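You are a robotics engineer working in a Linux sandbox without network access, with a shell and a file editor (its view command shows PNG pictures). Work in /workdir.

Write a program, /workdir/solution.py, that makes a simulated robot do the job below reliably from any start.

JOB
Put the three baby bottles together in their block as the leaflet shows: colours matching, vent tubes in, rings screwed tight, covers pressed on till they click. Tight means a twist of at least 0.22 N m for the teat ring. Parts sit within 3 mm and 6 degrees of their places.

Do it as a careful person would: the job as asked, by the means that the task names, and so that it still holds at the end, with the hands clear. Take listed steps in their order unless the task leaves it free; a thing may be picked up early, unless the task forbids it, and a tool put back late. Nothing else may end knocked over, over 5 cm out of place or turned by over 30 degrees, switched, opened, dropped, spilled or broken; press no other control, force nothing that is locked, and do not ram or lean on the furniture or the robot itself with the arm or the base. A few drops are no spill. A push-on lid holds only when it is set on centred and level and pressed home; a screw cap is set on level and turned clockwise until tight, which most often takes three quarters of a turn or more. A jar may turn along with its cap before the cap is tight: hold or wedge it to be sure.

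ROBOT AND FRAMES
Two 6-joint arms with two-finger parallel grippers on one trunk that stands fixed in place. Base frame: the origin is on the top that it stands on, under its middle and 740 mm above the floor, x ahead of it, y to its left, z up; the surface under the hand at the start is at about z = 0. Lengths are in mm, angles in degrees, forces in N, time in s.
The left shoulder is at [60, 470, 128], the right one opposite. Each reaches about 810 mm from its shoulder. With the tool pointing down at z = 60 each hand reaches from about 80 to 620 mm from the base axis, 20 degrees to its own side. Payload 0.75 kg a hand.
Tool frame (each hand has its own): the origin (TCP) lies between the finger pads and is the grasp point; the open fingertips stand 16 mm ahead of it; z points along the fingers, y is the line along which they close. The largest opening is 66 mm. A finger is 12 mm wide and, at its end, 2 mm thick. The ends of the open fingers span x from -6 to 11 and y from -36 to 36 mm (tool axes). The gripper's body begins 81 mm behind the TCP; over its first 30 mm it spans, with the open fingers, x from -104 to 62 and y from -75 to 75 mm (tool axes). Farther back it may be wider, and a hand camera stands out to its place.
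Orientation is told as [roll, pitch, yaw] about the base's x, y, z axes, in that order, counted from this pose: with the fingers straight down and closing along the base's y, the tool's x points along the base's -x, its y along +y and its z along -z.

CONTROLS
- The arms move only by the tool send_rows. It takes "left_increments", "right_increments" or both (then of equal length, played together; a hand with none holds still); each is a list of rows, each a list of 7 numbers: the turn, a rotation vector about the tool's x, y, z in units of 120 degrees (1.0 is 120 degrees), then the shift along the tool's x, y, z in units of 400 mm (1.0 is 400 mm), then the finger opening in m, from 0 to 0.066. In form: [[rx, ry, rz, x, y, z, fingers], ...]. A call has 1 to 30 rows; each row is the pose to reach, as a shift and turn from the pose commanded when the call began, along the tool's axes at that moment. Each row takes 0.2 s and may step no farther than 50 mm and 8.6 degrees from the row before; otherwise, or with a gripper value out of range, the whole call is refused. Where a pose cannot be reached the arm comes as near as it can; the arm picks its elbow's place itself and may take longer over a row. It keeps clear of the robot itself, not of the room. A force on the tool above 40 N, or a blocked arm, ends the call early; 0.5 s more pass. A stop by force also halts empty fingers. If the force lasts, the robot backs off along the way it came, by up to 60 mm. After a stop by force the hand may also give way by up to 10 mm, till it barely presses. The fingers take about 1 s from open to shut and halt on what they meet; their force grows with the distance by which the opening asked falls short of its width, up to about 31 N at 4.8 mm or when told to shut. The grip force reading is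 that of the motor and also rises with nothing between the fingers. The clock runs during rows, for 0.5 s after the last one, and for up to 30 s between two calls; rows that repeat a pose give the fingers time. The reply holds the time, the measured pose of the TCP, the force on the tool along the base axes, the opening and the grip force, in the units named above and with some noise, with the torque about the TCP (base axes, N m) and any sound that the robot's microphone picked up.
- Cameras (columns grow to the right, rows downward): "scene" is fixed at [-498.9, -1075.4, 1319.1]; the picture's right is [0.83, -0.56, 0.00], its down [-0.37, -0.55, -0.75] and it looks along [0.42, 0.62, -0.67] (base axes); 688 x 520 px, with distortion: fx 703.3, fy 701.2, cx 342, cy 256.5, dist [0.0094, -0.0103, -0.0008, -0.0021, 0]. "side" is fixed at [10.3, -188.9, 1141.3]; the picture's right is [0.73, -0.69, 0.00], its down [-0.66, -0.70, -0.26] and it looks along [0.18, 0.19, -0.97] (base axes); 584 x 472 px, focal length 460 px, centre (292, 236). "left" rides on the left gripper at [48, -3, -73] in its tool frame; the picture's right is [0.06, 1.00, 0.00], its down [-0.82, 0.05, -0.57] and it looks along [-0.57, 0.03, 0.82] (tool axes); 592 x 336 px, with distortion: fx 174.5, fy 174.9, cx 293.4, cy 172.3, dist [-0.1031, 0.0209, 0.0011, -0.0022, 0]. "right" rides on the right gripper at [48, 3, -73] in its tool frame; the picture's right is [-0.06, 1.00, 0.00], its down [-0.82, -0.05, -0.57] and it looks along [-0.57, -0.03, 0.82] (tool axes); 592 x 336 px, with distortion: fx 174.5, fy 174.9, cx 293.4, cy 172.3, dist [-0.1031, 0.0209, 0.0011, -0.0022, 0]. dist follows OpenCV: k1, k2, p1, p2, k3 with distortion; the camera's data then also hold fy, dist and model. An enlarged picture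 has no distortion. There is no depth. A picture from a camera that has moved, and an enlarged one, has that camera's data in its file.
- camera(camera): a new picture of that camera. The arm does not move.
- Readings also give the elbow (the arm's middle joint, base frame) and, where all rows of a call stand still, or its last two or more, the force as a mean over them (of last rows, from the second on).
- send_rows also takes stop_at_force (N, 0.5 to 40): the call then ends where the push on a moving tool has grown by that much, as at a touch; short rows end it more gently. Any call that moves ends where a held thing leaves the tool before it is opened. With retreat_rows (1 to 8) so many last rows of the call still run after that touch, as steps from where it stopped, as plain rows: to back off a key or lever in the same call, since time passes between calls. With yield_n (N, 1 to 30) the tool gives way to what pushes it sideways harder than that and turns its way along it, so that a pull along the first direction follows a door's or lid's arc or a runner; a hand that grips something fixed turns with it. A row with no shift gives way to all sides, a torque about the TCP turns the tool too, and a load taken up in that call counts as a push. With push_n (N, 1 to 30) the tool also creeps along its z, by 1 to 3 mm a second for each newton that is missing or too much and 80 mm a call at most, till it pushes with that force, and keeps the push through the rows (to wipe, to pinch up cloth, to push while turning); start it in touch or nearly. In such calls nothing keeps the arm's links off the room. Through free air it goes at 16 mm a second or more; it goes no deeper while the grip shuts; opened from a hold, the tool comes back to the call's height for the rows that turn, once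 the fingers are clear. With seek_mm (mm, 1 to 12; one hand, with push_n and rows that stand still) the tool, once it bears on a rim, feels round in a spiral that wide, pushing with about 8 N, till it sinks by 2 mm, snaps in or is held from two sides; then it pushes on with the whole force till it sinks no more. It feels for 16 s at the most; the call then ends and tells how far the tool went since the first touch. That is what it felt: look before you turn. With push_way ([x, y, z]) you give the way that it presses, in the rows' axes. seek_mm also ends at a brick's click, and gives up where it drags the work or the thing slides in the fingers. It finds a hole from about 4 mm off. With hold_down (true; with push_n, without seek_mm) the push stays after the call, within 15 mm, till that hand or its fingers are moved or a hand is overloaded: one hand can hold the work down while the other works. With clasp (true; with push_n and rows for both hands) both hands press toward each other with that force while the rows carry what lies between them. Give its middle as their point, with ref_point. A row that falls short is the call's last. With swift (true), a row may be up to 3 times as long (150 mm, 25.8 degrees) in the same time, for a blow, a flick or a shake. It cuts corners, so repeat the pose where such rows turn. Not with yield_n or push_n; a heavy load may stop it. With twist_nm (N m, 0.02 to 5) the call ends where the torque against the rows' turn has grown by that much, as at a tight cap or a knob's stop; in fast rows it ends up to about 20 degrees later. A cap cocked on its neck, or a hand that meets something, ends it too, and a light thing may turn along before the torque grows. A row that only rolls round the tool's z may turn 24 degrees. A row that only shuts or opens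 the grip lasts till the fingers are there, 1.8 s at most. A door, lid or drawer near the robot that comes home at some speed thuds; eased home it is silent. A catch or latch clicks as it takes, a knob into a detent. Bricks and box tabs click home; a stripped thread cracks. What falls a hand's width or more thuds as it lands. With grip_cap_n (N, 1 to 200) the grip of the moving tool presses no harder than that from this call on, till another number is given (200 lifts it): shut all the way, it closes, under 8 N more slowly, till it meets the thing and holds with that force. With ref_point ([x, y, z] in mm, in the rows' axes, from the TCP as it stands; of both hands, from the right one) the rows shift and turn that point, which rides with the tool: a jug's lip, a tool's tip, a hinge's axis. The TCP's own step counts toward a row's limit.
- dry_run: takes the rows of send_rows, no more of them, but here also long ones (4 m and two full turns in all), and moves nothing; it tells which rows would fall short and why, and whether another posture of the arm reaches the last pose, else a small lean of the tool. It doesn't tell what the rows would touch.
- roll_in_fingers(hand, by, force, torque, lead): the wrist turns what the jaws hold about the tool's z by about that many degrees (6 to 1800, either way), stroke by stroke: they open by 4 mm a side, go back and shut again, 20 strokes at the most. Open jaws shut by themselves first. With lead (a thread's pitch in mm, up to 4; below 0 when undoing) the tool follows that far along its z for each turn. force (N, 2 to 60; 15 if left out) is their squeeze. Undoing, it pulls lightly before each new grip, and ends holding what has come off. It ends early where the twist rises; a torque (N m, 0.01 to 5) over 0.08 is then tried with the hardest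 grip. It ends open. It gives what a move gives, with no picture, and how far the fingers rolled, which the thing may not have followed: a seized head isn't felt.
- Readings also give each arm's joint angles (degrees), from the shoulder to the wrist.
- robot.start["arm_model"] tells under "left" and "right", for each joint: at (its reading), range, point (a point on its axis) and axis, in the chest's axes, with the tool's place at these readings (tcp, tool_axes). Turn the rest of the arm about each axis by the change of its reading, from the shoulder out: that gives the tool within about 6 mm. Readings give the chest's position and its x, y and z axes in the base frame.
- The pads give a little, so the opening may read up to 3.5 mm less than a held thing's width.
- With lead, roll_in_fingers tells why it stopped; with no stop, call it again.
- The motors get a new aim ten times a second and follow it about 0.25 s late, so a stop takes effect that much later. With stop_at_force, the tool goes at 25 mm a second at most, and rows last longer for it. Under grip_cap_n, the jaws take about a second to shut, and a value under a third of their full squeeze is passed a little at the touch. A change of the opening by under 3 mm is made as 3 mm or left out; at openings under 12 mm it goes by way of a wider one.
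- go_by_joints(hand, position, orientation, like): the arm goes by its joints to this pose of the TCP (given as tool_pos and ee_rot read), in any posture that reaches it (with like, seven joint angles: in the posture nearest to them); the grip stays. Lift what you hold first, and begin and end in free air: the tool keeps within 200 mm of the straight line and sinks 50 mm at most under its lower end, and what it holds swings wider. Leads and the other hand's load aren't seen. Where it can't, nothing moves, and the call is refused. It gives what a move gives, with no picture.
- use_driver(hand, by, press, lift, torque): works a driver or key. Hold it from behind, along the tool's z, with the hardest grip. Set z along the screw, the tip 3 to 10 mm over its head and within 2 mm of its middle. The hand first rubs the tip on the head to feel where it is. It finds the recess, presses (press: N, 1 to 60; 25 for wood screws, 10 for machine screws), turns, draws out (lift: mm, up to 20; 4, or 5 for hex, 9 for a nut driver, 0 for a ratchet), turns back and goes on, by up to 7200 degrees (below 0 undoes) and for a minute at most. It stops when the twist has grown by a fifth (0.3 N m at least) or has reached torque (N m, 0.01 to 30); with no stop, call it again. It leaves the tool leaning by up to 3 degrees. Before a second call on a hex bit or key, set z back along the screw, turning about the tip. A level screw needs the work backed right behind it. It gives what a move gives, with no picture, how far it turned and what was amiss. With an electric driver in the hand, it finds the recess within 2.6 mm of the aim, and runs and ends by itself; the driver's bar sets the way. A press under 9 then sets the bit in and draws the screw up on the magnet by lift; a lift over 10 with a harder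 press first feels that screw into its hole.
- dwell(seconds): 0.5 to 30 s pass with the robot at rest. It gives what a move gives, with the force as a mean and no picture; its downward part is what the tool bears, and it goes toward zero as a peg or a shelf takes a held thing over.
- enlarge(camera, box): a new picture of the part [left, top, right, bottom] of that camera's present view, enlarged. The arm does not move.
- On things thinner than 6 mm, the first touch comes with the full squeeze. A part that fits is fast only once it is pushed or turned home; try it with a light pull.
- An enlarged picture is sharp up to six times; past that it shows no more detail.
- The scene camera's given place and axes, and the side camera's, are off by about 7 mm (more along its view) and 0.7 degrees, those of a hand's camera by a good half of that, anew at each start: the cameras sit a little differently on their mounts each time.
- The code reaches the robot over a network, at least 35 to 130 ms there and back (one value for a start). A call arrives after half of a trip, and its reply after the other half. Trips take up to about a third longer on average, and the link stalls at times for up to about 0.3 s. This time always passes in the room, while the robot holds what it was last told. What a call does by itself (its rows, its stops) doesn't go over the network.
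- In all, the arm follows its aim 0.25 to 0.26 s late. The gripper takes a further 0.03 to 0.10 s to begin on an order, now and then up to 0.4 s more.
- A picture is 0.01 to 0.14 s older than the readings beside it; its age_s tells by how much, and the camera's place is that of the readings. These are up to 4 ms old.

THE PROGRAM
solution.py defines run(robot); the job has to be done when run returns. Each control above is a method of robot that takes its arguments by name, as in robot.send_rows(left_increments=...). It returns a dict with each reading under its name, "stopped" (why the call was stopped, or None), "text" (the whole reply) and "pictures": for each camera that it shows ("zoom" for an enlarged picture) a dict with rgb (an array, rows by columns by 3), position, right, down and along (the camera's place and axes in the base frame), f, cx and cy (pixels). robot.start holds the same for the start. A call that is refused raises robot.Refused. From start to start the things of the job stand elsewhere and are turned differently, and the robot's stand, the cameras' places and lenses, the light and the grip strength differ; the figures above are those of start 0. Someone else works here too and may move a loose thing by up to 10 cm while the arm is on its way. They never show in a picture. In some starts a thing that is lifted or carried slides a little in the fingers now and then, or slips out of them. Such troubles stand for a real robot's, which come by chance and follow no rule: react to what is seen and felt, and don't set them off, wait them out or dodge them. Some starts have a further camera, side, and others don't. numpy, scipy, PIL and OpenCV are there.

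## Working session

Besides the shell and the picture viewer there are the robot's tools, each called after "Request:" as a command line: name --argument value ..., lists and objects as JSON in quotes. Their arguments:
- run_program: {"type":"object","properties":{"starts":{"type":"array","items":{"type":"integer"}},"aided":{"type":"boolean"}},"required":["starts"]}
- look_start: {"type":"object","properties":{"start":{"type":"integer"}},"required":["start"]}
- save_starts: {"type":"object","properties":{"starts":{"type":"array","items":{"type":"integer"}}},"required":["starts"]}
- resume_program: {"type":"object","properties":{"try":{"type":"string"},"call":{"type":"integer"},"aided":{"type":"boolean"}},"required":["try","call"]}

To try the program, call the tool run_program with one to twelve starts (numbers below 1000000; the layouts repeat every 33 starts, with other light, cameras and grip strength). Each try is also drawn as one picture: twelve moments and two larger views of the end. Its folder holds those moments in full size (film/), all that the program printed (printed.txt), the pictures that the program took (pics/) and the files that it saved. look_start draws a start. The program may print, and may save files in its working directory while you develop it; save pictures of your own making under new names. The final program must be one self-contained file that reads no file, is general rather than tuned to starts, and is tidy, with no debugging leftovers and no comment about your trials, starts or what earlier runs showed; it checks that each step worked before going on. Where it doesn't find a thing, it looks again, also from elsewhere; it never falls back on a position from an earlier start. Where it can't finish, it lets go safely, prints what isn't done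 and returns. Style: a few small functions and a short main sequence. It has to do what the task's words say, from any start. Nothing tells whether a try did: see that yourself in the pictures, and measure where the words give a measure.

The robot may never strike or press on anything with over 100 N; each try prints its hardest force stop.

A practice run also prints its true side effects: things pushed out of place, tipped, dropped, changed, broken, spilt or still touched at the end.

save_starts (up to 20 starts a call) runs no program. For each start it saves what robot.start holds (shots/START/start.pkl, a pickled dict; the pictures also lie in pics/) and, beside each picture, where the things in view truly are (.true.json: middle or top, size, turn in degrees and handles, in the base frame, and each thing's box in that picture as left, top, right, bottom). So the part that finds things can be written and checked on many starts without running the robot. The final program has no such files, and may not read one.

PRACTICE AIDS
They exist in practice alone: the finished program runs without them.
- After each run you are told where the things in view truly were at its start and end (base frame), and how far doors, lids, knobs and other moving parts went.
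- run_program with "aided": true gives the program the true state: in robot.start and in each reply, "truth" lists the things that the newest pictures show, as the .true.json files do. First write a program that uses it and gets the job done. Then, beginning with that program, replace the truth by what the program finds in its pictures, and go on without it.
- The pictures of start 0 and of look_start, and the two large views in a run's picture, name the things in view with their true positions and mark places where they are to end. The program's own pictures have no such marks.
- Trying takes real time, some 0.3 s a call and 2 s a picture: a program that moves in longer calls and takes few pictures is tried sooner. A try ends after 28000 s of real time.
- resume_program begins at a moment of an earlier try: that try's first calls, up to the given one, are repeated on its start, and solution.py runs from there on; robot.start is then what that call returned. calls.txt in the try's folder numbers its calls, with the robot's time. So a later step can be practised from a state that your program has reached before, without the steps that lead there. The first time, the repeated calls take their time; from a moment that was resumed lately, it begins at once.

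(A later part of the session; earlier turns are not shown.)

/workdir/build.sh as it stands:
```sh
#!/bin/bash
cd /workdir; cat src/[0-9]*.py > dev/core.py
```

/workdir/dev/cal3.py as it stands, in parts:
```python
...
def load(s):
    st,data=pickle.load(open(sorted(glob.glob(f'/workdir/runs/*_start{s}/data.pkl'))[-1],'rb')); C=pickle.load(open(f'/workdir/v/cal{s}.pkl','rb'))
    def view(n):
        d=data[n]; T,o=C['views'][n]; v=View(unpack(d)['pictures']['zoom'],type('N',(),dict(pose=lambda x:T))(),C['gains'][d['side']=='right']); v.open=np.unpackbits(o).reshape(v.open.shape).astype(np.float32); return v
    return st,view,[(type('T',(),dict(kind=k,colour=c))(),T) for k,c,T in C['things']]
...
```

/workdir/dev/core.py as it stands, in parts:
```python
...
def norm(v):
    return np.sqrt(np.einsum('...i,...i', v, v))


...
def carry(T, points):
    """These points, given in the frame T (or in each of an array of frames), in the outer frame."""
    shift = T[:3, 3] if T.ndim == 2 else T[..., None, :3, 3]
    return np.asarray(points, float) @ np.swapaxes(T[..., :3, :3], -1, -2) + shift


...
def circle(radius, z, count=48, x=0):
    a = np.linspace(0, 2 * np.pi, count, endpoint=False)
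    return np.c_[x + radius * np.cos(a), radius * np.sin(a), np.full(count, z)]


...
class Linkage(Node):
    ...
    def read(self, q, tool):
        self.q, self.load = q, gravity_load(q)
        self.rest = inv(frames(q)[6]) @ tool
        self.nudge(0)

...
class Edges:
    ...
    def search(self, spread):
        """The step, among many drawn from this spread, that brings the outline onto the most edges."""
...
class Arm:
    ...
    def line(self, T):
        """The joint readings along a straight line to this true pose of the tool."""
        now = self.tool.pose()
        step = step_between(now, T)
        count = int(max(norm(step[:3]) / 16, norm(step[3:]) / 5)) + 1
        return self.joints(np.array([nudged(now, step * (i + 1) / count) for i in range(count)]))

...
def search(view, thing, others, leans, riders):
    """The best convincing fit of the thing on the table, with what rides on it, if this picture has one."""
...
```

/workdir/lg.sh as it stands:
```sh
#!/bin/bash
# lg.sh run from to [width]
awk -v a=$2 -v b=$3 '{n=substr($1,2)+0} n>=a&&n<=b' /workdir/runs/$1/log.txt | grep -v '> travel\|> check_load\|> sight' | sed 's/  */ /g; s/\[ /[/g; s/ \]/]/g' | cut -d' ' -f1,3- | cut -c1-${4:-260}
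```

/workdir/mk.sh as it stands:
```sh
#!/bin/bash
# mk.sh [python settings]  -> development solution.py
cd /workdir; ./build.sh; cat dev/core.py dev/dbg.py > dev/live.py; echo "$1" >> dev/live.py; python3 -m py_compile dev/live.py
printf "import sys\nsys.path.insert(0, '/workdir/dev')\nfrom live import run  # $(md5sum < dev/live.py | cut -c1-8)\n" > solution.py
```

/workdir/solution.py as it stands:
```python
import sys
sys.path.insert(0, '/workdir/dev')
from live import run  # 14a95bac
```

```bash
cd /workdir && grep -l "seek\|push_n" runs/*/solution.py | head; grep -h "seek\|push_n" runs/*/solution.py | sort -u | cut -c1-220 | head; ./lg.sh 024_start5 215 275 210 | grep -v '^#[0-9]* > \(reach_for\|let_go\|install\|fit_next\)'
```

```text
runs/011_start2/solution.py
        raw(R,[(5,0),(10,0),(15,0),(20,0)],push_n=22); sh2(R,'turn'); yaws(w,ring,bot)
    raw(R,[(0,0)]*6,push_n=22); sh2(R,'push'); yaws(w,ring,bot,blk)
#215 . l1 p[273.4 -7.1 141.3] F[0 -4 -1] Tz0.02 gap28.3 
#216 . l11 p[269.2 1.4 198.4] F[3 -8 0] Tz0.05 gap28.3 
#217 look l bottleG 0.60 v0.6 s1.0 [-95.2 -0.5 8.] ax[0. -0.] e[-5 1 0] t0/0; tube2 0.90 v0.8 s1.8 [1.1 -1.2 42.2] ax[-0. 0.6] e[-5 0 -1] t1/0
#217 === step 5 tube real 754
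#217 > pick left tube1 [121.6 105.1 30.1]t35 [0. 0. 55.]
#218 . l30 p[113.3 72.8 83.3] F[0 4 1] Tz0.04 gap28.3 
#219 . l4 p[113.3 73.2 83.4] F[0 4 1] Tz-0.06 gap28.3 
#220 look l 
#221 . l8 p[113.1 72.6 74.8] F[0 8 0] Tz-0.06 gap28.3 
#222 look l 
#223 . l10 p[118.1 90.3 38.7] F[0 -6 -2] Tz-0.08 gap28.3 
#224 look l 
#225 . l9 p[125.3 105.2 24.1] F[0 -4 -2] Tz0.03 gap28.3 
#226 . l8 p[125.3 105.2 25.1] F[-1 -3 -3] Tz0.03 gap28.3 
#227 . l8 p[125.3 103.4 25.8] F[0 -6 -2] Tz-0.01 gap28.3 
#227 home [-6.1 -13.2 13.5] -> [0.7 -0.7 0.7]
#228 . l1 p[125.3 103.6 26.1] F[0 -1 0] Tz0.05 gap12.0 {'grip_cap_n': 18} 
#229 . l11 p[125.3 105. 79.9] F[0 -1 -2] Tz-0.02 gap12.0 
#230 look l -tube1 0.96 v0.2 s1.5 [-60.5 0. 64.3] ax[44. -0.] e[-5 0 -1] t80/79
#230 > put left bottleP [0. 0. 41.5]t0 [278.5 185.4 137.1]t50
#231 . l30 p[280.1 182.2 228.6] F[-4 1 -2] Tz0.08 gap12.0 
#232 look l bottleP 0.78 v0.4 s1.5 [93.6 -0.6 8.1] ax[-0.1 -0.2] e[-4 0 0] t0/0; -tube1 0.95 v0.2 s0.8 [-60.5 0. 64.3] ax[44. 0.] e[-4 -1 0] t1/1
#233 . l13 p[284.1 183.6 143.7] F[-1 0 2] Tz0.04 gap12.0 
#234 look l -bottleP 0.00 v0.1 s0.0 [93.6 -0.6 8.1] ax[-0.1 -0.2] e[-4 0 0] t0/0; -tube1 0.94 v0.2 s0.6 [-60.5 0. 64.3] ax[44. -0.] e[-4 0 0] t0/1
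#235 . l8 p[282.2 185. 141.1] F[-2 2 0] Tz-0.04 gap12.0 
#236 . l8 p[282.9 184.3 141.] F[3 -1 1] Tz-0.12 gap12.0 
#237 . l8 p[281.9 184.6 141.6] F[-2 1 -1] Tz0.09 gap12.0 
#237 home [2.1 -0.3 1.7] -> [-0.4 0.7 -0.6]
#238 . l8 p[283.7 183.2 136.] F[-2 1 0] Tz0.06 gap12.0 
#238 LOWER tube1 [1.4 -0.9 0.7]
#239 . l3 p[283.5 183. 136.2] F[-3 2 -1] Tz-0.03 gap12.0 
#240 . l1 p[283.8 182.7 136.] F[1 -2 1] Tz-0.01 gap28.1 
#241 . l11 p[327.4 186.8 176.6] F[-5 3 0] Tz-0.06 gap28.1 
#242 look l bottleP 0.55 v0.6 s1.5 [93.7 -0.7 8.] ax[-0.1 -0.2] e[-4 0 0] t0/0; tube1 0.95 v0.7 s1.3 [-2. -0.9 41.9] ax[0.5 -0.5] e[-4 1 -1] t1/0
#242 > pick left tube1 [273.8 179. 140.8]t20 [0. 0. 90.]
#243 . l22 p[290.9 158.7 192.8] F[4 -5 1] Tz0.05 gap28.1 
#244 look l bottleP 0.85 v0.5 s0.9 [93.6 -0.8 8.] ax[-0.1 -0.2] e[-4 0 0] t0/0; tube1 0.83 v1.0 s0.6 [-1. -0.8 41.5] ax[0. -0.] e[-5 1 -1] t0/0
#245 . l10 p[281. 171. 159.3] F[4 -4 0] Tz0.03 gap28.1 
#246 look l bottleP 0.95 v0.4 s1.4 [93.6 -0.9 8.] ax[-0.1 -0.2] e[-4 0 0] t0/0; tube1 0.95 v0.8 s0.3 [-0.9 -0.7 41.5] ax[0. -0.] e[-5 1 -1] t0/0
#247 . l9 p[276.7 177.5 138.5] F[6 -7 1] Tz-0.01 gap28.1 
#247 home [3.8 -5.5 20.7] -> [0. -0.1 -0.3]
#248 . l1 p[276.6 177.6 138.6] F[2 -3 1] Tz-0.09 gap12.4 {'grip_cap_n': 18} 
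#249 . l13 p[274.8 178.9 227.9] F[-2 3 -4] Tz-0.02 gap12.4 
#250 look l -bottleP 0.00 v0.0 s0.0 [93.5 -0.9 8.] ax[-0.1 -0.2] e[-4 0 0] t0/0; tube1 0.98 v0.4 s0.5 [-25.8 0.1 87.3] ax[18.9 0.2] e[-5 0 0] t1/0
#250 > put left bottleP [0. 0. 41.5]t0 [271.2 180.2 140.5]t19
#251 . l13 p[274.4 175.9 229.3] F[2 -3 0] Tz0.02 gap12.4 
#252 look l -bottleP 0.00 v0.1 s0.0 [93.5 -0.9 8.] ax[-0.1 -0.2] e[-4 0 0] t0/0; tube1 0.97 v0.4 s0.4 [-25.8 0.1 87.2] ax[18.9 0.2] e[-5 0 0] t0/1
#253 . l13 p[274.2 178.5 150.8] F[-1 0 1] Tz-0.07 gap12.4 
#254 look l -bottleP 0.00 v0.1 s0.0 [93.5 -0.9 8.] ax[-0.1 -0.2] e[-4 0 0] t0/0; tube1 1.00 v0.4 s0.6 [-25.9 0. 87.] ax[19. 0.2] e[-5 1 0] t1/2
#255 . l8 p[273.6 180.2 143.8] F[-1 0 1] Tz0.01 gap12.4 
#256 . l8 p[274.6 179.9 143.5] F[-3 3 -1] Tz0.02 gap12.4 
#257 . l8 p[274.9 179.6 143.8] F[0 1 -1] Tz0.00 gap12.4 
#257 home [-0.6 0.1 6.2] -> [0.4 0.6 -1.2]
#258 . l8 p[275.6 178.2 138.9] F[0 0 2] Tz-0.05 gap12.4 
#258 LOWER tube1 [1.3 -0.9 0.8]
#259 . l3 p[275.8 178.3 138.9] F[0 0 1] Tz-0.04 gap12.4 
#260 . l1 p[276.5 177.8 138.9] F[1 0 -1] Tz-0.03 gap28.5 
#261 . l11 p[287.7 163.2 196.6] F[-2 4 -1] Tz-0.01 gap28.5 
#262 look l bottleP 0.72 v0.5 s0.7 [93.5 -0.9 8.] ax[-0.1 -0.2] e[-4 0 0] t0/0; tube1 0.88 v1.0 s0.8 [-2.2 -0.6 42.6] ax[1.3 0.] e[-5 -1 0] t1/0
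#262 === step 6 ring real 915
#262 > pick left ringG [119.7 166.3 19.4]t0 [0. 0. 55.]
#263 . l18 p[123.9 162.8 78.9] F[0 0 1] Tz-0.05 gap65.5 
#264 look l ringG 0.82 v1.0 s1.7 [118.9 168.6 -0.4] e[-5 1 -1] t0/0
#265 . l10 p[122.2 166.4 38.8] F[1 -1 2] Tz-0.05 gap65.5 
#266 look l ringG 0.73 v1.0 s1.5 [118.9 168.5 -0.4] e[-5 1 -1] t0/0
#267 . l9 p[122.2 165.2 19.2] F[1 -2 1] Tz0.01 gap65.5 
#267 home [-0.8 2.1 21.] -> [-0.3 -0.6 1.2]
#268 . l1 p[122.1 165.2 19.1] F[1 -2 3] Tz0.01 gap48.8 {'grip_cap_n': 200} 
#269 . l11 p[121.4 167.2 69.3] F[0 -1 0] Tz-0.03 gap48.8 
#270 look l ringG 0.76 v0.8 s0.8 [1.9 0.1 20.5] ax[-0.5 0.2] e[-5 1 0] t1/0
#270 > put left bottleG [0. 0. 105.5]t0 [270.7 -6.5 133.8]t1
#271 . l22 p[270.4 -10.3 181.5] F[-1 1 -1] Tz0.05 gap48.8 
#272 look l -bottleG 0.51 v0.2 s0.8 [-95.1 -0.4 8.] ax[0. -0.] e[-5 0 0] t0/0; ringG 0.76 v0.8 s0.1 [1.8 0.1 20.4] ax[-0.5 0.3] e[-5 0 -1] t0/1; -tube2 0.52 v0.2 s0.2 [1.1 -0.5 41.4] ax[-0. 0.] e[-5 0 -1] t0/0
#273 . l10 p[274.2 -9.2 144.6] F[3 -9 2] Tz0.07 gap48.8 
#274 look l -bottleG 0.00 v0.1 s0.0 [-95.1 -0.4 8.] ax[0. -0.] e[-5 0 0] t0/0; ringG 0.74 v0.8 s0.1 [1.8 0.2 20.4] ax[-0.4 0.3] e[-5 0 -1] t0/0; -tube2 0.00 v0.0 s0.0 [1.1 -0.5 41.4] ax[-0. 0.] e[-6 0 -1] t0/0
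#275 . l8 p[273.5 -8.1 145.5] F[6 -12 2] Tz-0.02 gap48.8 
```

```bash
cd /workdir && ./lg.sh 024_start5 275 345 230 | sed 's/-tube2 [^;]*//; s/gap48.8//; s/Tz[-0-9.]*//'
```

```text
#275 . l8 p[273.5 -8.1 145.5] F[6 -12 2]   
#276 . l8 p[273.6 -6.4 146.5] F[-1 1 -4]   
#277 . l8 p[274.2 -7.6 151.2] F[0 3 -4]   
#277 home [0.2 0. -3.7] -> [0.9 0.6 2.8]
#278 . l8 p[274.5 -9.6 141.9] F[5 -11 6]   
#278 LOWER ringG [1.1 -1.7 8.5]
#279 . l8 p[274.7 -10.4 148.3] F[0 -3 -1]   
#280 . l8 p[273.2 -7.1 149.5] F[-1 3 -2]   
#281 look l -bottleG 0.00 v0.2 s0.0 [-95.1 -0.4 8.] ax[0. -0.] e[-5 0 0] t0/0; ringG 0.74 v0.8 s0.3 [1.8 0.2 20.5] ax[-0.6 0.3] e[-5 1 -1] t0/0; 
#282 . l8 p[274.2 -9.6 151.1] F[-1 1 -1]   
#283 . l8 p[273. -7.1 149.] F[-1 4 -2]   
#284 . l8 p[272.8 -7.9 148.5] F[-3 8 -3]   
#284 home [-0.7 2.6 1.3] -> [-0.3 0.3 0.3]
#285 . l8 p[273.3 -10.3 142.] F[0 1 2]   
#285 LOWER ringG [0.2 -2.3 8.7]
#286 . l8 p[273. -11.2 148.2] F[-1 5 -2]   
#287 . l8 p[272.9 -9.3 149.8] F[-1 1 1]   
#288 look l -bottleG 0.00 v0.1 s0.0 [-95.1 -0.4 8.] ax[0. -0.] e[-5 0 0] t0/0; ringG 0.74 v0.8 s0.3 [1.8 0.2 20.5] ax[-1. 0.2] e[-5 0 0] t0/1; 
#289 . l8 p[275.6 -8.8 148.9] F[0 -3 2]   
#290 . l8 p[274.4 -7.4 145.6] F[-1 0 0]   
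#291 . l8 p[275.5 -8.3 146.1] F[-1 2 -1]   
#291 home [-2.6 -0. 1.5] -> [0.2 -0.1 -2.2]
#292 . l8 p[275.5 -7.9 138.7] F[-1 3 -3]   
#293 . l8 p[276. -9.2 138.6] F[2 -6 2]   
#293 LOWER ringG [0.7 -1.4 5.2]
#294 . l8 p[277.4 -9.6 149.3] F[2 -6 2]   
#295 . l8 p[276.4 -5.3 145.3] F[3 -7 0]   
#296 look l -bottleG 0.00 v0.1 s0.0 [-95.1 -0.4 8.] ax[0. -0.] e[-5 0 0] t0/0; ringG 0.72 v0.8 s0.2 [1.8 0.2 20.5] ax[-1.1 0.2] e[-6 0 -1] t1/0; 
#297 . l8 p[273.9 -5.5 148.3] F[2 -4 -1]   
#298 . l8 p[273.7 -7. 148.5] F[1 -2 -2]   
#299 . l8 p[272.4 -6.9 151.9] F[0 1 -1]   
#299 home [1.5 2.5 -3.1] -> [-1.7 -0.6 3.5]
#300 . l8 p[273.8 -7.5 141.3] F[3 -6 3]   
#300 LOWER ringG [-0.2 -1.4 7.9]
#301 . l8 p[273.8 -6.9 146.6] F[2 -2 0]   
#302 . l8 p[272.4 -5.9 148.2] F[1 1 -1]   
#303 look l -bottleG 0.00 v0.2 s0.0 [-95.1 -0.4 8.] ax[0. -0.] e[-5 0 0] t0/0; ringG 0.76 v0.8 s0.2 [1.8 0.2 20.5] ax[-1.1 0.2] e[-5 0 -1] t0/1; 
#304 . l8 p[273.3 -5.5 150.6] F[-3 9 -3]   
#305 . l8 p[271.8 -6.7 149.7] F[-3 8 -3]   
#305 home [-0.3 1.8 0.1] -> [-0.2 -0.4 1.3]
#306 . l8 p[272.8 -8.5 141.7] F[2 -3 3]   
#306 LOWER ringG [0.8 -2.4 8.3]
#307 . l8 p[272.2 -8.3 148.3] F[-1 2 -1]   
#308 . l8 p[272.2 -8.7 149.8] F[0 1 0]   
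#309 look l -bottleG 0.00 v0.2 s0.0 [-95.1 -0.4 8.] ax[0. -0.] e[-5 0 0] t0/0; ringG 0.74 v0.8 s0.2 [1.9 0.2 20.6] ax[-1.2 0.2] e[-5 0 0] t1/1; 
#310 . l8 p[270.5 -8.8 148.3] F[-1 4 0]   
#311 . l8 p[271.6 -9.6 148.] F[2 -4 2]   
#312 . l8 p[270.6 -7.6 145.7] F[1 -4 0]   
#312 home [0.7 0.3 1.5] -> [-0.4 0.8 -2.7]
#313 . l8 p[270.5 -8.5 141.9] F[2 -3 2]   
#313 LOWER ringG [-0.4 -0.4 8.5]
#314 . l8 p[269.9 -6.8 147.2] F[-3 5 -3]   
#315 . l8 p[271.2 -12. 153.7] F[1 -2 1]   
#316 look l -bottleG 0.42 v0.2 s0.9 [-95.1 -0.4 8.] ax[0. -0.] e[-5 0 0] t0/0; ringG 0.74 v0.8 s0.1 [1.8 0.2 20.6] ax[-1.3 0.1] e[-5 0 -1] t1/2; 
#317 . l8 p[270.5 -9.5 148.5] F[-4 11 -3]   
#318 . l8 p[272. -10.9 147.3] F[1 -3 1]   
#319 . l8 p[272.2 -9.7 145.2] F[1 0 -2]   
#319 home [-1.5 -1.1 5.2] -> [0.2 0.3 -3.2]
#320 . l8 p[272.5 -10.3 141.8] F[4 -9 4]   
#320 LOWER ringG [0.5 -0.7 8.4]
#321 . l8 p[271.7 -9.4 147.5] F[-3 7 -4]   
#322 . l8 p[273.8 -10.6 151.6] F[-1 3 0]   
#323 look l -bottleG 0.00 v0.1 s0.0 [-95.1 -0.4 8.] ax[0. -0.] e[-5 0 0] t0/0; ringG 0.75 v0.8 s0.6 [1.9 0.2 20.6] ax[-1.9 0.1] e[-5 1 -1] t0/0; 
#324 . l8 p[274.2 -10.5 149.4] F[0 -3 2]   
#325 . l8 p[274.7 -9.6 146.4] F[0 -3 0]   
#326 . l8 p[274.4 -8.2 146.4] F[2 -3 0]   
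#326 home [-0.7 0.1 3.2] -> [0.4 1.7 -1.9]
#327 . l8 p[275.9 -11. 142.] F[4 -10 6]   
#327 LOWER ringG [2.1 -1.6 8.6]
#328 . l8 p[276. -11.3 148.6] F[1 -1 -1]   
#329 . l8 p[275.3 -8. 148.7] F[-2 0 -2]   
#330 look l -bottleG 0.00 v0.1 s0.0 [-95.1 -0.4 8.] ax[0. -0.] e[-5 0 0] t0/0; ringG 0.77 v0.8 s0.3 [1.9 0.2 20.6] ax[-2.2 0.1] e[-5 0 0] t0/0; 
#331 . l8 p[277.7 -9.9 148.3] F[4 -11 3]   
#332 . l8 p[276.2 -6.3 145.8] F[3 -5 -1]   
#333 . l8 p[276.5 -6.9 150.9] F[-4 7 -4]   
#333 home [-2.1 1.2 0.4] -> [-0.2 1. 2.5]
#334 . l8 p[277.4 -8.6 142.] F[0 0 0]   
#334 LOWER ringG [0.7 -1.1 8.5]
#335 . l8 p[277.4 -8.5 146.8] F[-3 6 -3]   
#336 . l8 p[276.4 -6.6 147.5] F[1 -2 -2]   
#337 look l -bottleG 0.00 v0.2 s0.0 [-95.1 -0.4 8.] ax[0. -0.] e[-5 0 0] t0/0; ringG 0.77 v0.8 s0.4 [2. 0.2 20.6] ax[-2.6 0.1] e[-6 1 -1] t0/0; 
#337 home [-0.2 -0.2 -0.9] -> [-0.2 -0.2 -0.9]
#338 . l8 p[276. -6.2 142.] F[2 -5 1]   
#338 LOWER ringG [0.4 -1.2 8.6]
#339 . l8 p[275.9 -5.1 147.8] F[1 -2 -2]   
#340 . l8 p[275. -3.1 149.8] F[1 -2 0]   
#341 look l -bottleG 0.08 v0.2 s0.4 [-95.1 -0.4 8.] ax[0. -0.] e[-5 0 0] t0/0; ringG 0.78 v0.8 s0.1 [2. 0.3 20.5] ax[-2.6 0.] e[-5 0 0] t0/0; 
#342 . l8 p[274.2 -4.2 151.7] F[1 -1 0]   
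#343 . l8 p[273.8 -4.5 151.1] F[-1 4 -1]   
#344 . l8 p[272. -4.3 148.6] F[2 -1 0]   
#344 home [0.9 2. 1.5] -> [-1.5 -0.4 0.2]
#345 . l8 p[273.7 -4.6 139.2] F[1 -2 2]   
```

```bash
cd /workdir && sed -n 1,135p old021/60_skills.py | sed -n '14,135p'; for s in 0 2 3 4 5 6; do echo == $s; grep -h "TROUBLE" runs/021_start$s/log.txt | sed 's/  */ /g' | cut -c1-90 | head -12 | tr '\n' ';'; tail -1 runs/021_start$s/log.txt | cut -c1-30; done
```

```text
HOLDS = dict(bottle=[Hold(96, 37, 58, 200)], ring=[Hold(4, 49.5, 66, 200)], cover=[Hold(14, 48, 66, 16)],
             tube=[Hold(75.5, 14, 27, 18)] + [Hold(z, 7.6, 24, 18, ACROSS) for z in (12, 30, 48)])
# How a part goes onto its seat: the seat's height in the holder, the height on the part of what has to line up,
# and the heights above the seat at which the hand pauses, first in the free and then in touch.
SEATS = dict(bottle=(8, 0, (50, 33, 26), (14, -2)), tube=(41.5, 70.5, (90, 14, 5), (-1.5,)),
             ring=(105.5, 0, (45, 20, 13), (4, -3)), cover=(11, 0, (60, 19, 12), (0,)))
ON_TABLE = (50, 14, 6), (-1,)


def sight(scene, arm, thing):
    """Looks at a thing that the hand is about to work on; it counts as lost if it doesn't show."""
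    for slack in (0, 2.5):
        scene.shake(thing, slack)
        scene.look(arm)
        if thing.seen:
            return
    scene.lose(thing)
    raise Trouble('a %s is not where it was' % thing.kind)


def check_load(scene, arm):
    """Makes sure that the held part is still there, and sees how it sits in the fingers."""
    thing = arm.held
    for slack in (.5, 3):
        if arm.gap < arm.width - 6:
            break
        scene.shake(thing, slack)
        scene.look(arm)
        if thing.seen:
            return
    raise Trouble('a %s has slipped' % thing.kind)


def reach_for(scene, arm, thing, tool, opening):
    """Brings the open fingers round a thing, to a tool pose that keeps to it as its estimate improves."""
    before = thing.pose()
    target = lambda back: like(before, thing.pose()) @ inv(before) @ tool @ pose(-back * UP)
    arm.opening = opening
    scene.go(arm, target(HOVER))
    for _ in range(3):
        sight(scene, arm, thing)
        off = step_between(arm.tool.pose(), target(HOVER))
        if norm(off[:3]) < 5 and norm(off[3:]) < 2:
            break
        arm.straight(target(HOVER))
    others = scene.obstacles(thing)
    if clearance(arm, arm.joints(np.array([target(back) for back in (30, 12, 0)])), others, opening)[0].min() < 0:
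        raise Trouble('a %s is hemmed in' % thing.kind)
    arm.straight(target(22))
    sight(scene, arm, thing)
    for back in (7, 0):
        arm.bring(PINCH, carry(target(back), PINCH))
        arm.trim(PINCH, carry(target(back), PINCH), arm.tool.pose()[:3, 2])


def pick(scene, arm, thing, hold, tool, lift):
    reach_for(scene, arm, thing, tool, hold.opening)
    thing.handled = True
    arm.shut(hold.squeeze)
    if not hold.width - 4.5 < arm.gap < hold.width + 2.5:
        scene.shake(thing, 2)
        raise Trouble('the fingers missed a %s' % thing.kind)
    scene.grasp(arm, thing)
    arm.straight(shifted(arm.tool.pose(), lift))
    check_load(scene, arm)


def wiggle(arm, point, depth):
    """Feels round in small circles under a light push; tells whether a point of the tool has sunk to this depth."""
    for radius in (.4, .8):
        arm.press(7)
        arm.press(7, [arm.q + (0, 0, 0, x, y, 0) for x, y, _ in np.tile(circle(radius, 0, 8), (2, 1))] + [arm.q])
        if carry(arm.tool.pose(), point)[2] < depth + 3:
            return True
    return False


def put(scene, arm, holder, seat, tool):
    """Sets the held part down on a seat in the holder's frame, or on the table, and lets go."""
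    thing = arm.held
    mate, free, touching = SEATS[thing.kind][1:] if holder else (MIDDLE[thing.kind], *ON_TABLE)
    goal = lambda height: shifted(holder.pose() @ seat if holder else seat, height * UP)
    ends = lambda height: (carry(thing.local, mate * UP), carry(goal(height), mate * UP))
    scene.go(arm, shifted(tool, free[0] * UP))
    for _ in range(3):
        check_load(scene, arm)
        if holder and not (holder.seen or scene.block.seen):
            sight(scene, arm, scene.block)
        upright = like(thing.pose(), goal(free[0])) @ inv(thing.local)
        off = step_between(arm.tool.pose(), upright)
        if norm(off[:3]) < 5 and norm(off[3:]) < 1.5:
            break
        arm.straight(upright)
    for height in free[1:]:
        arm.bring(*ends(height))
        if height == free[1]:
            check_load(scene, arm)
        arm.trim(*ends(height), UP)
    for height in touching:
        point, depth = ends(height)
        arm.bring(point, depth)
        depth = ends(max(height, 0))[1][2]
        if carry(arm.tool.pose(), point)[2] > depth + 4.5 and not wiggle(arm, point, depth):
            raise Trouble('a %s does not go onto its seat' % thing.kind)
    let_go(scene, arm, holder)
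    sight(scene, arm, thing)


def let_go(scene, arm, holder=None):
    """Opens the fingers and draws them back."""
    if arm.held:
        scene.release(arm, holder)
    arm.open_to(min(arm.gap + 16, OPEN))
    arm.straight(arm.tool.pose() @ pose(-HOVER * UP))


class Errand:
    """Taking one part to its seat: in one grasp, or else with a stop on the table."""
    STOPOVER = 9

    def __init__(self, scene, thing, holder):
        self.scene, self.thing, self.holder = scene, thing, holder
== 0
#79 118s !! TROUBLE a bottle does not go onto its seat;#94 139s !! TROUBLE a bottle does not go onto its seat;#114 163s !! TROUBLE a bottle does not go onto its seat;#134 187s !! TROUBLE a bottle does not go onto its seat;#149 208s !! TROUBLE a bottle does not go onto its seat;#189 250s !! TROUBLE the left arm stopped: stopped in row 3 (left hand): the force on the ;#287 355s !! TROUBLE a block is not where it was;#489 595s !! TROUBLE the left arm stopped: stopped in row 6 (left hand): the held thing le;#782 932s !! TROUBLE not found: block;#1068 1272s !! TROUBLE not found: block;#1354 1614s !! TROUBLE not found: block;#1640 1947s !! TROUBLE not found: block;#1927 2284s     . r18 p[ 268.7
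== 2
#359 450s !! TROUBLE a ring does not go onto its seat;#410 545s !! TROUBLE the fingers missed the ledge of a ring;#538 775s !! TROUBLE a cover has slipped;#630 871s !! TROUBLE a cover has slipped;#666 908s     . r20 p[ 262.2 -
== 3
#84 104s !! TROUBLE a bottle does not go onto its seat;#166 208s !! TROUBLE a bottle does not go onto its seat;#185 226s !! TROUBLE the right arm stopped: stopped in row 2 (right hand): the force on th;#190 230s !! TROUBLE a bottle has slipped;#197 233s !! TROUBLE a block is not where it was;#482 542s !! TROUBLE not found: block;#767 850s !! TROUBLE not found: block;#1052 1162s !! TROUBLE not found: block;#1053 1167s     . r18 p[ 263.1
== 4
#275 312s !! TROUBLE a ring is not where it was;#451 590s !! TROUBLE the fingers missed the ledge of a ring;#557 736s !! TROUBLE a cover has slipped;#603 781s !! TROUBLE a cover has slipped;#608 785s !! TROUBLE a cover has slipped;#613 789s !! TROUBLE a cover has slipped;#618 793s !! TROUBLE a cover has slipped;#652 826s     . r17 p[ 277.  -
== 5
#203 256s !! TROUBLE a tube has slipped;#208 261s !! TROUBLE a tube has slipped;#215 268s !! TROUBLE a tube has slipped;#222 277s !! TROUBLE a tube has slipped;#229 286s !! TROUBLE a tube has slipped;#239 295s !! TROUBLE a tube has slipped;#248 304s !! TROUBLE a tube has slipped;#249 309s     . r19 p[ 272.4 -
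== 6
#274 305s !! TROUBLE the fingers missed the ledge of a ring;#350 432s !! TROUBLE the fingers missed the ledge of a ring;#466 610s !! TROUBLE a cover is not where it was;#625 771s     . r23 p[ 278.7 -
```

```bash
cd /workdir && ./mk.sh "
CAP=5000
def real_run(robot):
    S=Scene(robot); a=S.arms[0]; rng=np.random.default_rng(1); out=[]
    for zone in (0,1):
        home=pose(a.origin[:3,3]+(250,0,70))@DOWN if zone==0 else pose((220,60,260))@spin(2,-60)@DOWN
        a.follow([a.joints(home)]); a.rest(); C=frames(a.aim)[6]; n=0
        while n<(600,250)[zone]:
            az=rng.uniform(-100,60); r=rng.uniform(85,220)
            p=np.r_[a.origin[:2,3]+r*np.array([np.cos(az*DEG),np.sin(az*DEG)]),rng.uniform(3,130)*rng.uniform(.3,1)] if zone==0 else np.r_[rng.uniform(30,190),rng.uniform(-150,200),rng.uniform(5,260)]
            T=pose(p)@pose(turn=np.r_[rng.normal(size=2)*25,0])@spin(2,rng.uniform(0,360))@DOWN
            q=joints_for(inv(a.origin)@T); 
            if not np.isfinite(strain(q)): continue
            room,h=clearance(a,q,S.obstacles(),30)
            if room<-12 or room>(70,60)[zone]: continue
            st=inv(C)@inv(a.origin)@T
            if norm(rotvec(st))>140: continue
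            try: r=robot.dry_run(left_increments=[[*map(float,rotvec(st)/120),*map(float,st[:3,3]/400),.03]]); out.append((zone,T,q,room,r['text']))
            except robot.Refused as e: out.append((zone,T,q,room,'REFUSED %s'%e))
            n+=1
    pickle.dump(out,open('exp.pkl','wb'))
"
```

```text
(no output)
```

Request:
run_program --starts '[0]' --aided true

```text
start 0: the program ran to its end; ended at 109 s after 852 calls; force stops 0; side effects: none; picture: runs/026_start0/film.png
truly, at the start (base frame, mm): bottle block middle [163.0, 148.0, 15.0], turned -105.0 degrees; vented bottle middle [247.0, 561.0, 56.0], turned -42.0 degrees; vent tube middle [475.0, 453.0, 43.0], turned 106.0 degrees; vented bottle middle [300.0, 356.0, 56.0], turned 87.0 degrees; vent tube middle [504.0, 371.0, 43.0], turned 109.0 degrees; vented bottle middle [298.0, 153.0, 56.0], turned 23.0 degrees; vent tube middle [193.0, 452.0, 12.0], turned 3.0 degrees; teat ring middle [142.0, -305.0, 27.0], turned 116.0 degrees; teat cover middle [306.0, 34.0, 25.0], turned -129.0 degrees; teat ring middle [149.0, -198.0, 27.0], turned 139.0 degrees; teat cover middle [375.0, -170.0, 25.0], turned 53.0 degrees; teat ring middle [379.0, 181.0, 27.0], turned 176.0 degrees; teat cover middle [294.0, -383.0, 25.0], turned 172.0 degrees; tube stand middle [420.0, 444.0, 42.0], turned -96.0 degrees; bottle leaflet middle [586.0, 87.0, 133.0], turned -83.0 degrees; milk filters box middle [725.0, -740.0, 80.0], turned -83.0 degrees
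truly, at the end (base frame, mm): bottle block middle [163.0, 148.0, 15.0], turned -105.0 degrees; vented bottle middle [247.0, 561.0, 56.0], turned -42.0 degrees; vent tube middle [475.0, 453.0, 43.0], turned 106.0 degrees; vented bottle middle [300.0, 356.0, 56.0], turned 87.0 degrees; vent tube middle [504.0, 371.0, 43.0], turned 109.0 degrees; vented bottle middle [298.0, 153.0, 56.0], turned 23.0 degrees; vent tube middle [193.0, 452.0, 12.0], turned 3.0 degrees; teat ring middle [142.0, -305.0, 27.0], turned 116.0 degrees; teat cover middle [306.0, 34.0, 25.0], turned -129.0 degrees; teat ring middle [149.0, -198.0, 27.0], turned 139.0 degrees; teat cover middle [375.0, -170.0, 25.0], turned 53.0 degrees; teat ring middle [379.0, 181.0, 27.0], turned 176.0 degrees; teat cover middle [294.0, -383.0, 25.0], turned 172.0 degrees; bottle leaflet middle [586.0, 87.0, 133.0], turned -83.0 degrees; milk filters box middle [725.0, -740.0, 80.0], turned -83.0 degrees
calls 852 clock 80 real 173 steps 0 troubles 0
```

```bash
cd /workdir/dev && export OMP_NUM_THREADS=1 && head -20 rp.py && cat > t29.py <<'E'
from rp import *
import re,collections
out=pickle.load(open('/workdir/runs/026_start0/exp.pkl','rb'))
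c=collections.Counter((z,re.sub(r'[\d.]+','N',t)[:200]) for z,T,q,room,t in out)
for k,v in c.most_common(): print(v,k)
for z in (0,1):
    R=np.array([(room,'body' in t) for zz,T,q,room,t in out if zz==z])
    for lo in range(-12,70,6):
        m=(R[:,0]>=lo)&(R[:,0]<lo+6); print(z,lo,m.sum(),int(R[m,1].sum()),end=' | ')
    print()
E
python3 t29.py
```

```text
"""offline replay of a recorded run with the present core"""
import sys,glob,os,pickle,json
sys.path.insert(0,'/workdir/dev')
src=open('/workdir/dev/core.py').read()+open('/workdir/dev/dbg.py').read()
exec(compile(src,'core+dbg','exec'))
class Fake:
    def __init__(s,run):
        s.dir='/workdir/runs/'+run; s.start,s.rec,s.events=pickle.load(open(s.dir+'/rec.pkl','rb'))
        files=sorted((f for f in glob.glob(s.dir+'/pics/*.png') if not os.path.basename(f).startswith('000_')),key=lambda f:int(os.path.basename(f).split('_')[0]))
        ns=[i+1 for i,r in enumerate(s.rec) if r[0] in('camera','enlarge')]; assert len(ns)==len(files),(len(ns),len(files)); s.file=dict(zip(ns,files))
    def reply(s,**k):
        r=s.rec[s.n][2]; s.n+=1; D.n=s.n; D.truth=r.get('truth') or D.truth
        return dict(r,pictures={c:dict(p,rgb=cv2.imread(s.file[s.n])[:,:,::-1].copy()) for c,p in r['pictures'].items()})
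    camera=enlarge=reply
def replay(run,stop=1e9,hook=None,draw=(),first=0):
    R=Fake(run); S=D.scene=Scene(R); fits={}
    fit0,acc0=S.fit,S.accept
    def fit(view,t,*a,**k): fits[t]=f=fit0(view,t,*a,**k); return f
    def acc(view,t,f): fits[t]=f; acc0(view,t,f)
    S.fit,S.accept=fit,acc
266 (0, 'every row is in reach')
236 (1, 'every row is in reach')
170 (0, "left hand would fall short: row N (row N: the arm would meet the robot's body; short by N mm and N degrees; no clear posture reaches the last pose from here)")
31 (0, "left hand would fall short: row N (row N: the arm would meet the robot's body; short by N mm and N degrees; no clear posture reaches the last pose from here; it does with the tool turned by [-N, N, -N")
29 (0, "left hand would fall short: row N (row N: the arm would meet the robot's body; short by N mm and N degrees; another posture of the arm reaches the last pose)")
26 (0, "left hand would fall short: row N (row N: the arm would meet the robot's body; short by N mm and N degrees; no clear posture reaches the last pose from here; it does with the tool turned by [N, N, -N]")
23 (0, "left hand would fall short: row N (row N: the arm would meet the robot's body; short by N mm and N degrees; no clear posture reaches the last pose from here; it does with the tool turned by [N, N, N] ")
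19 (0, "left hand would fall short: row N (row N: the arm would meet the robot's body; short by N mm and N degrees; no clear posture reaches the last pose from here; it does with the tool turned by [-N, N, N]")
14 (0, 'left hand would fall short: row N (row N: joint N at its end (N is at the shoulder); short by N mm and N degrees; another posture of the arm reaches the last pose)')
10 (0, "left hand would fall short: row N (row N: the arm would meet the robot's body; short by N mm and N degrees; no clear posture reaches the last pose from here; it does with the tool turned by [-N, -N, N")
5 (0, "left hand would fall short: row N (row N: the arm would meet the robot's body; short by N mm and N degrees; no clear posture reaches the last pose from here; it does with the tool turned by [N, -N, -N")
3 (0, "left hand would fall short: row N (row N: the arm would meet the robot's body; short by N mm and N degrees; no clear posture reaches the last pose from here; it does with the tool turned by [N, -N, N]")
3 (0, "left hand would fall short: row N (row N: the arm would meet the robot's body; short by N mm and N degrees; no clear posture reaches the last pose from here; it does with the tool turned by [-N, -N, -")
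3 (1, "left hand would fall short: row N (row N: the arm would meet the robot's body; short by N mm and N degrees; no clear posture reaches the last pose from here; it does with the tool turned by [-N, N, N]")
3 (1, 'left hand would fall short: row N (row N: joint N at its end (N is at the shoulder); short by N mm and N degrees; another posture of the arm reaches the last pose)')
3 (1, "left hand would fall short: row N (row N: the arm would meet the robot's body; short by N mm and N degrees; no clear posture reaches the last pose from here; it does with the tool turned by [-N, N, -N")
2 (1, "left hand would fall short: row N (row N: the arm would meet the robot's body; short by N mm and N degrees; another posture of the arm reaches the last pose)")
1 (0, 'left hand would fall short: row N (row N: joint N at its end (N is at the shoulder); short by N mm and N degrees; no clear posture reaches the last pose from here; it does with the tool turned by [-N,')
1 (1, "left hand would fall short: row N (row N: the arm would meet the robot's body; short by N mm and N degrees; no clear posture reaches the last pose from here; it does with the tool turned by [-N, -N, -")
1 (1, "left hand would fall short: row N (row N: the arm would meet the robot's body; short by N mm and N degrees; no clear posture reaches the last pose from here)")
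1 (1, "left hand would fall short: row N (row N: the arm would meet the robot's body; short by N mm and N degrees; no clear posture reaches the last pose from here; it does with the tool turned by [N, N, -N]")
0 -12 29 28 | 0 -6 41 35 | 0 0 39 38 | 0 6 46 41 | 0 12 49 31 | 0 18 57 33 | 0 24 46 23 | 0 30 72 29 | 0 36 37 27 | 0 42 26 9 | 0 48 39 19 | 0 54 42 2 | 0 60 49 3 | 0 66 28 1 | 
1 -12 13 1 | 1 -6 13 2 | 1 0 13 3 | 1 6 17 4 | 1 12 38 1 | 1 18 41 0 | 1 24 35 0 | 1 30 34 0 | 1 36 16 0 | 1 42 9 0 | 1 48 8 0 | 1 54 13 0 | 1 60 0 0 | 1 66 0 0 | 
```

```bash
cd /workdir/dev && export OMP_NUM_THREADS=1 && cat > t29.py <<'E'
from rp import *
import re
from scipy.optimize import minimize
np.set_printoptions(precision=1)
out=[o for o in pickle.load(open('/workdir/runs/026_start0/exp.pkl','rb')) if 'joint' not in o[4]]
Z=[o for o in out if o[0]==0 and 'another posture' not in o[4]]
T=np.array([o[1] for o in Z]); y=np.array(['body' in o[4] for o in Z]); q=np.array([o[2] for o in Z])
short=np.array([float(re.search(r'short by ([\d.]+)',o[4]).group(1)) if 'short' in o[4] else 0 for o in Z])
O=np.array([60,470,0.])
def best(feat):
    o=np.argsort(feat); e=np.cumsum(~y[o])+(y.sum()-np.cumsum(y[o])); i=np.argmin(e); return e[i],feat[o][i]
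res=[]
for zt in (20,10,0,-20,-40,-60,-80,-100,-130):
  for xt in (0,-10,10):
    P=carry(T,[(xt,0,zt)])[:,0]-O
    for z0,z1 in ((0,0),(0,30),(0,60),(0,128),(30,30),(60,60),(-100,300)):
        d=norm(P-np.c_[0*P[:,:2],np.clip(P[:,2],z0,z1)]); res.append((*best(d),zt,xt,z0,z1))
for r in sorted(res)[:8]: print(r)
P=T[:,:3,3]-O
im=np.full((560,1120,3),255,np.uint8)
for p,b in zip(P,y):
    cv2.circle(im,(int(np.hypot(*p[:2])*2.4),540-int(p[2]*3.8)),3,(0,0,255) if b else (0,160,0),-1)
    cv2.circle(im,(620+int(p[0]*2),250-int(p[1]*1.3)),3,(0,0,255) if b else (0,160,0),-1)
for r in (100,150,200): cv2.line(im,(int(r*2.4),0),(int(r*2.4),560),(0,0,0),1)
cv2.imwrite('../v/a.png',im)
E
python3 t29.py
```

```text
(np.int64(58), np.float64(184.65766612058454), -60, -10, 0, 30)
(np.int64(58), np.float64(184.65766612058454), -60, -10, 30, 30)
(np.int64(60), np.float64(173.8660361955893), -40, 0, 0, 30)
(np.int64(60), np.float64(173.8660361955893), -40, 0, 30, 30)
(np.int64(60), np.float64(178.2310986125278), -60, 0, 0, 60)
(np.int64(60), np.float64(178.23275862343053), -60, 0, 60, 60)
(np.int64(60), np.float64(185.47985382354503), -60, 0, 0, 30)
(np.int64(60), np.float64(185.47985382354503), -60, 0, 30, 30)
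```

View /workdir/v/a.png

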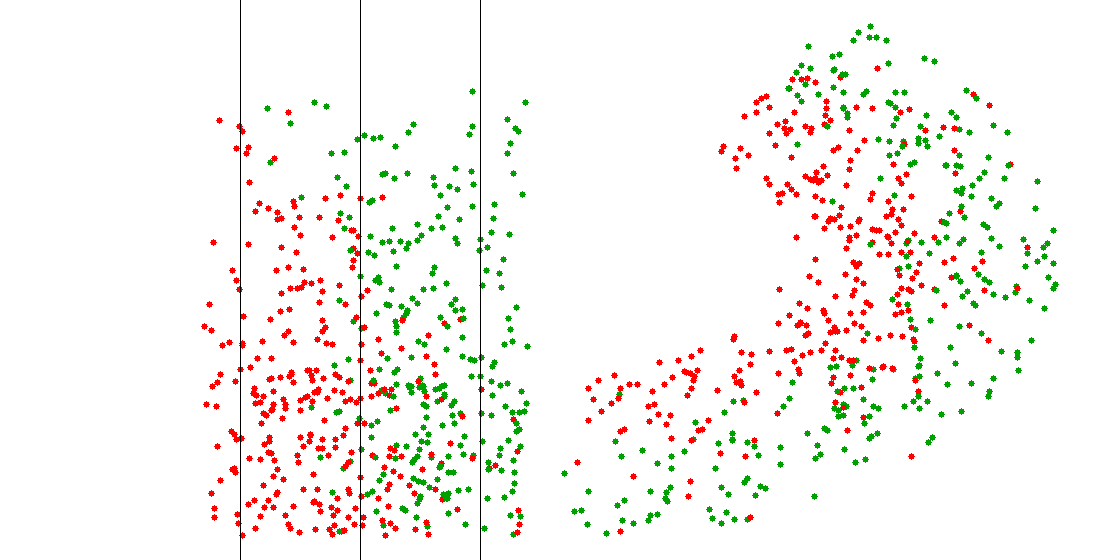

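```bash
cd /workdir/dev && export OMP_NUM_THREADS=1 && cat > t30.py <<'E'
exec(open('t29.py').read().split('res=[]')[0])
rng=np.random.default_rng(0)
def dist(p):
    z0,z1=p[:2]; B=p[2:].reshape(-1,4)
    P=carry(T,B[:,:3])-O; d=norm(P-np.stack([0*P[...,0],0*P[...,0],np.clip(P[...,2],z0,z0+abs(z1))],-1))-B[:,3]
    return d
def loss(p,s):
    d=dist(p); m=-np.log(np.exp(-d/3).sum(1)+1e-300)*3; u=np.where(y,-m,m)/s
    return -np.log(.01+.99/(1+np.exp(-np.clip(u,-50,50)))).sum()+1e-4*(p[2:].reshape(-1,4)[:,:2]**2).sum()
for K in (1,2,3,4):
    b=None
    for t in range(5):
        p=np.r_[20,20,np.c_[rng.normal(size=(K,2))*25,np.linspace(0,-110,K) if K>1 else [-50],np.full(K,160.)].ravel()]
        for s in (8,3): r=minimize(loss,p,args=(s,),method='L-BFGS-B'); p=r.x
        if b is None or r.fun<b.fun: b=r
    m=dist(b.x).min(1); print(K,'%.0f'%b.fun,((m<0)!=y).sum(),b.x[:2],b.x[2:].reshape(-1,4).tolist().__repr__()[:0],'\n',b.x[2:].reshape(-1,4))
bad=np.flatnonzero((m<0)!=y)
for i in bad[:25]: print(y[i],'%.0f'%m[i],short[i],T[i,:3,3]-O,q[i].round(0))
E
python3 t30.py
```

```text
1 162 58 [10.4 10.4]  
 [[ -6.7   1.3 -58.2 189.2]]
2 129 52 [23.5 -0. ]  
 [[  1.6  -2.4 -11.5 156.3]
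 [ -9.7   2.4 -94.5 200. ]]
3 95 39 [30.  0.]  
 [[  3.5 -30.   37.  114.7]
 [ -0.3 -26.3 -84.7 176.1]
 [  1.6  37.5 -37.7 153.4]]
4 76 31 [33.1  0. ]  
 [[   2.5  -29.2   34.5  116.3]
 [  12.    42.5   -1.9  123.4]
 [   2.8  -39.8  -65.6  157.7]
 [  -4.    16.4 -102.8  186.4]]
False -2 0.0 [  97.7 -160.6   35.7] [-77. -22. 154.  25.  46.  26.]
False -0 0.0 [143.7 -42.3  32.2] [  0. -23. 155. -15.  54.  41.]
True 1 5.0 [  35.  -178.2   43.9] [-44. -17. 154. -38.  58. -99.]
False -7 0.0 [147.9 -98.8  32.5] [ -12.  -23.  156.  -27.   47. -111.]
False -0 0.0 [143.4   6.1 102.3] [-19. -46. 152.  16.  68.  73.]
False -11 0.0 [118.4 -85.3  42.1] [-60. -32. 159.  21.  54. -41.]
True 2 13.0 [128.8 140.6   8.2] [ 43. -14. 153.   7.  39. -83.]
True 2 5.0 [182.3 -31.5  57.2] [ 41.  15. 144. -46.  85.   2.]
True 0 11.0 [139.3  56.   47.4] [ 64.   4. 145. -31.  79. 104.]
True 9 8.0 [ 149.2 -108.5   10.9] [-51. -17. 156.  22.  39. -27.]
False -3 0.0 [  44.8 -199.9   33.1] [-47. -16. 156. -46.  47. -65.]
True 4 7.0 [140.9  52.1  90.1] [-20. -23. 149.  30.  78.  57.]
False -0 0.0 [  -0.9 -111.3  113.7] [-84. -14. 137.  -4.  96. -12.]
True 4 4.0 [195.4  66.6  19.7] [ 17. -19. 155.   3.  33.  93.]
False -12 0.0 [ 90.7 114.6  20.9] [ 11.  -1. 151.  32.  66. 122.]
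False -4 0.0 [130.2  55.6  34. ] [ -9.  14. 138.  22.  83. -20.]
True 17 26.0 [   0.1 -216.4    4.3] [-56.   3. 149. -49.  53. -94.]
True 1 10.0 [144.1 -46.8   6.3] [  4.   3. 145. -19.  63. -79.]
False -0 0.0 [136.2 -37.8  63.3] [-39. -13. 144.  17.  76. -70.]
True 6 7.0 [122.4  85.   75.7] [ 40. -21. 144.  -4.  72.  50.]
True 24 26.0 [  65.1 -205.7    2.1] [ -45.   -1.  149.  -42.   47. -117.]
True 0 25.0 [110.3 133.6   3. ] [ 45. -17. 158.   7.  36.  -6.]
True 2 20.0 [ 105.7 -102.4   77. ] [-28. -17. 143. -12.  77.  79.]
True 3 4.0 [162.2 -43.1  58. ] [ 23. -13. 150. -34.  69.  -5.]
False -30 0.0 [106.4  37.8  99.6] [  7. -30. 146.   7.  83.  66.]
```

```bash
cd /workdir/dev && export OMP_NUM_THREADS=1 && cat > t31.py <<'E'
exec(open('t29.py').read().split('res=[]')[0])
rng=np.random.default_rng(0)
Ti=np.linalg.inv(T)
def dist(p):
    c=carry(Ti,[O+p[:3]])[:,0]; B=p[3:].reshape(-1,7)
    e=np.abs(c[:,None]-B[:,:3])-np.abs(B[:,3:6])
    return norm(np.maximum(e,0))+np.minimum(e.max(-1),0)-B[:,6]
def loss(p,s):
    d=dist(p); m=-np.log(np.exp(-d/2).sum(1)+1e-300)*2; u=np.where(y,-m,m)/s
    return -np.log(.01+.99/(1+np.exp(-np.clip(u,-50,50)))).sum()+2e-5*((p-p0)**2).sum()
for p0 in ([0,0,30, 0,0,-40,8,36,56,120, -20,0,-96,80,75,15,120],[0,0,30, 0,0,-40,8,36,56,120, 0,0,-96,30,60,15,130, 0,0,-170,0,0,40,170],[0,0,30, 0,0,-60,20,50,76,120]):
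    p=p0=np.array(p0,float)
    for s in (8,3,1.5): r=minimize(loss,p,args=(s,),method='L-BFGS-B'); p=r.x
    m=dist(p).min(1); print('%.0f'%r.fun,((m<0)!=y).sum(),p[:3],'\n',p[3:].reshape(-1,7))
    bad=np.flatnonzero((m<0)!=y); print(np.sort(m[bad]).round(0))
E
python3 t31.py
```

```text
80 27 [ 1.7  2.5 31.5] 
 [[  7.   -3.6 -31.2 -18.8  44.9  64.8  95. ]
 [ -0.3  -1.4 -98.5  -0.   34.9  22.7 165. ]]
[-21. -14.  -5.  -4.  -4.  -2.  -2.  -1.  -1.  -1.  -1.  -0.   1.   2.   2.   2.   2.   2.   3.   4.   6.   7.   8.  15.  20.  37.  46.]
50 21 [ 2.3  2.2 33.3] 
 [[   7.    -4.1  -31.7   18.3   43.9   64.3   95.2]
 [   0.7   -1.9  -92.9    7.1   45.    27.9  149.1]
 [ -25.5    4.3 -146.5  137.3   15.7   63.5   78.4]]
[-22. -13.  -3.  -3.  -2.  -2.  -1.  -1.  -0.  -0.   0.   0.   1.   1.   1.   1.   2.   2.   2.   6.   6.]
155 52 [-4.4  5.2 45.1] 
 [[  1.7   1.7 -85.   -0.   35.7  51.2 151.5]]
[-18. -14. -13. -10.  -8.  -8.  -8.  -8.  -7.  -7.  -4.  -4.  -4.  -3.  -3.  -2.  -2.  -1.  -1.  -1.  -0.  -0.  -0.  -0.  -0.  -0.   0.   1.   1.   1.   2.   2.   2.   2.   3.   3.   3.   4.   5.   5.   6.  11.  11.
  13.  15.  16.  17.  19.  22.  33.  52.  63.]
```

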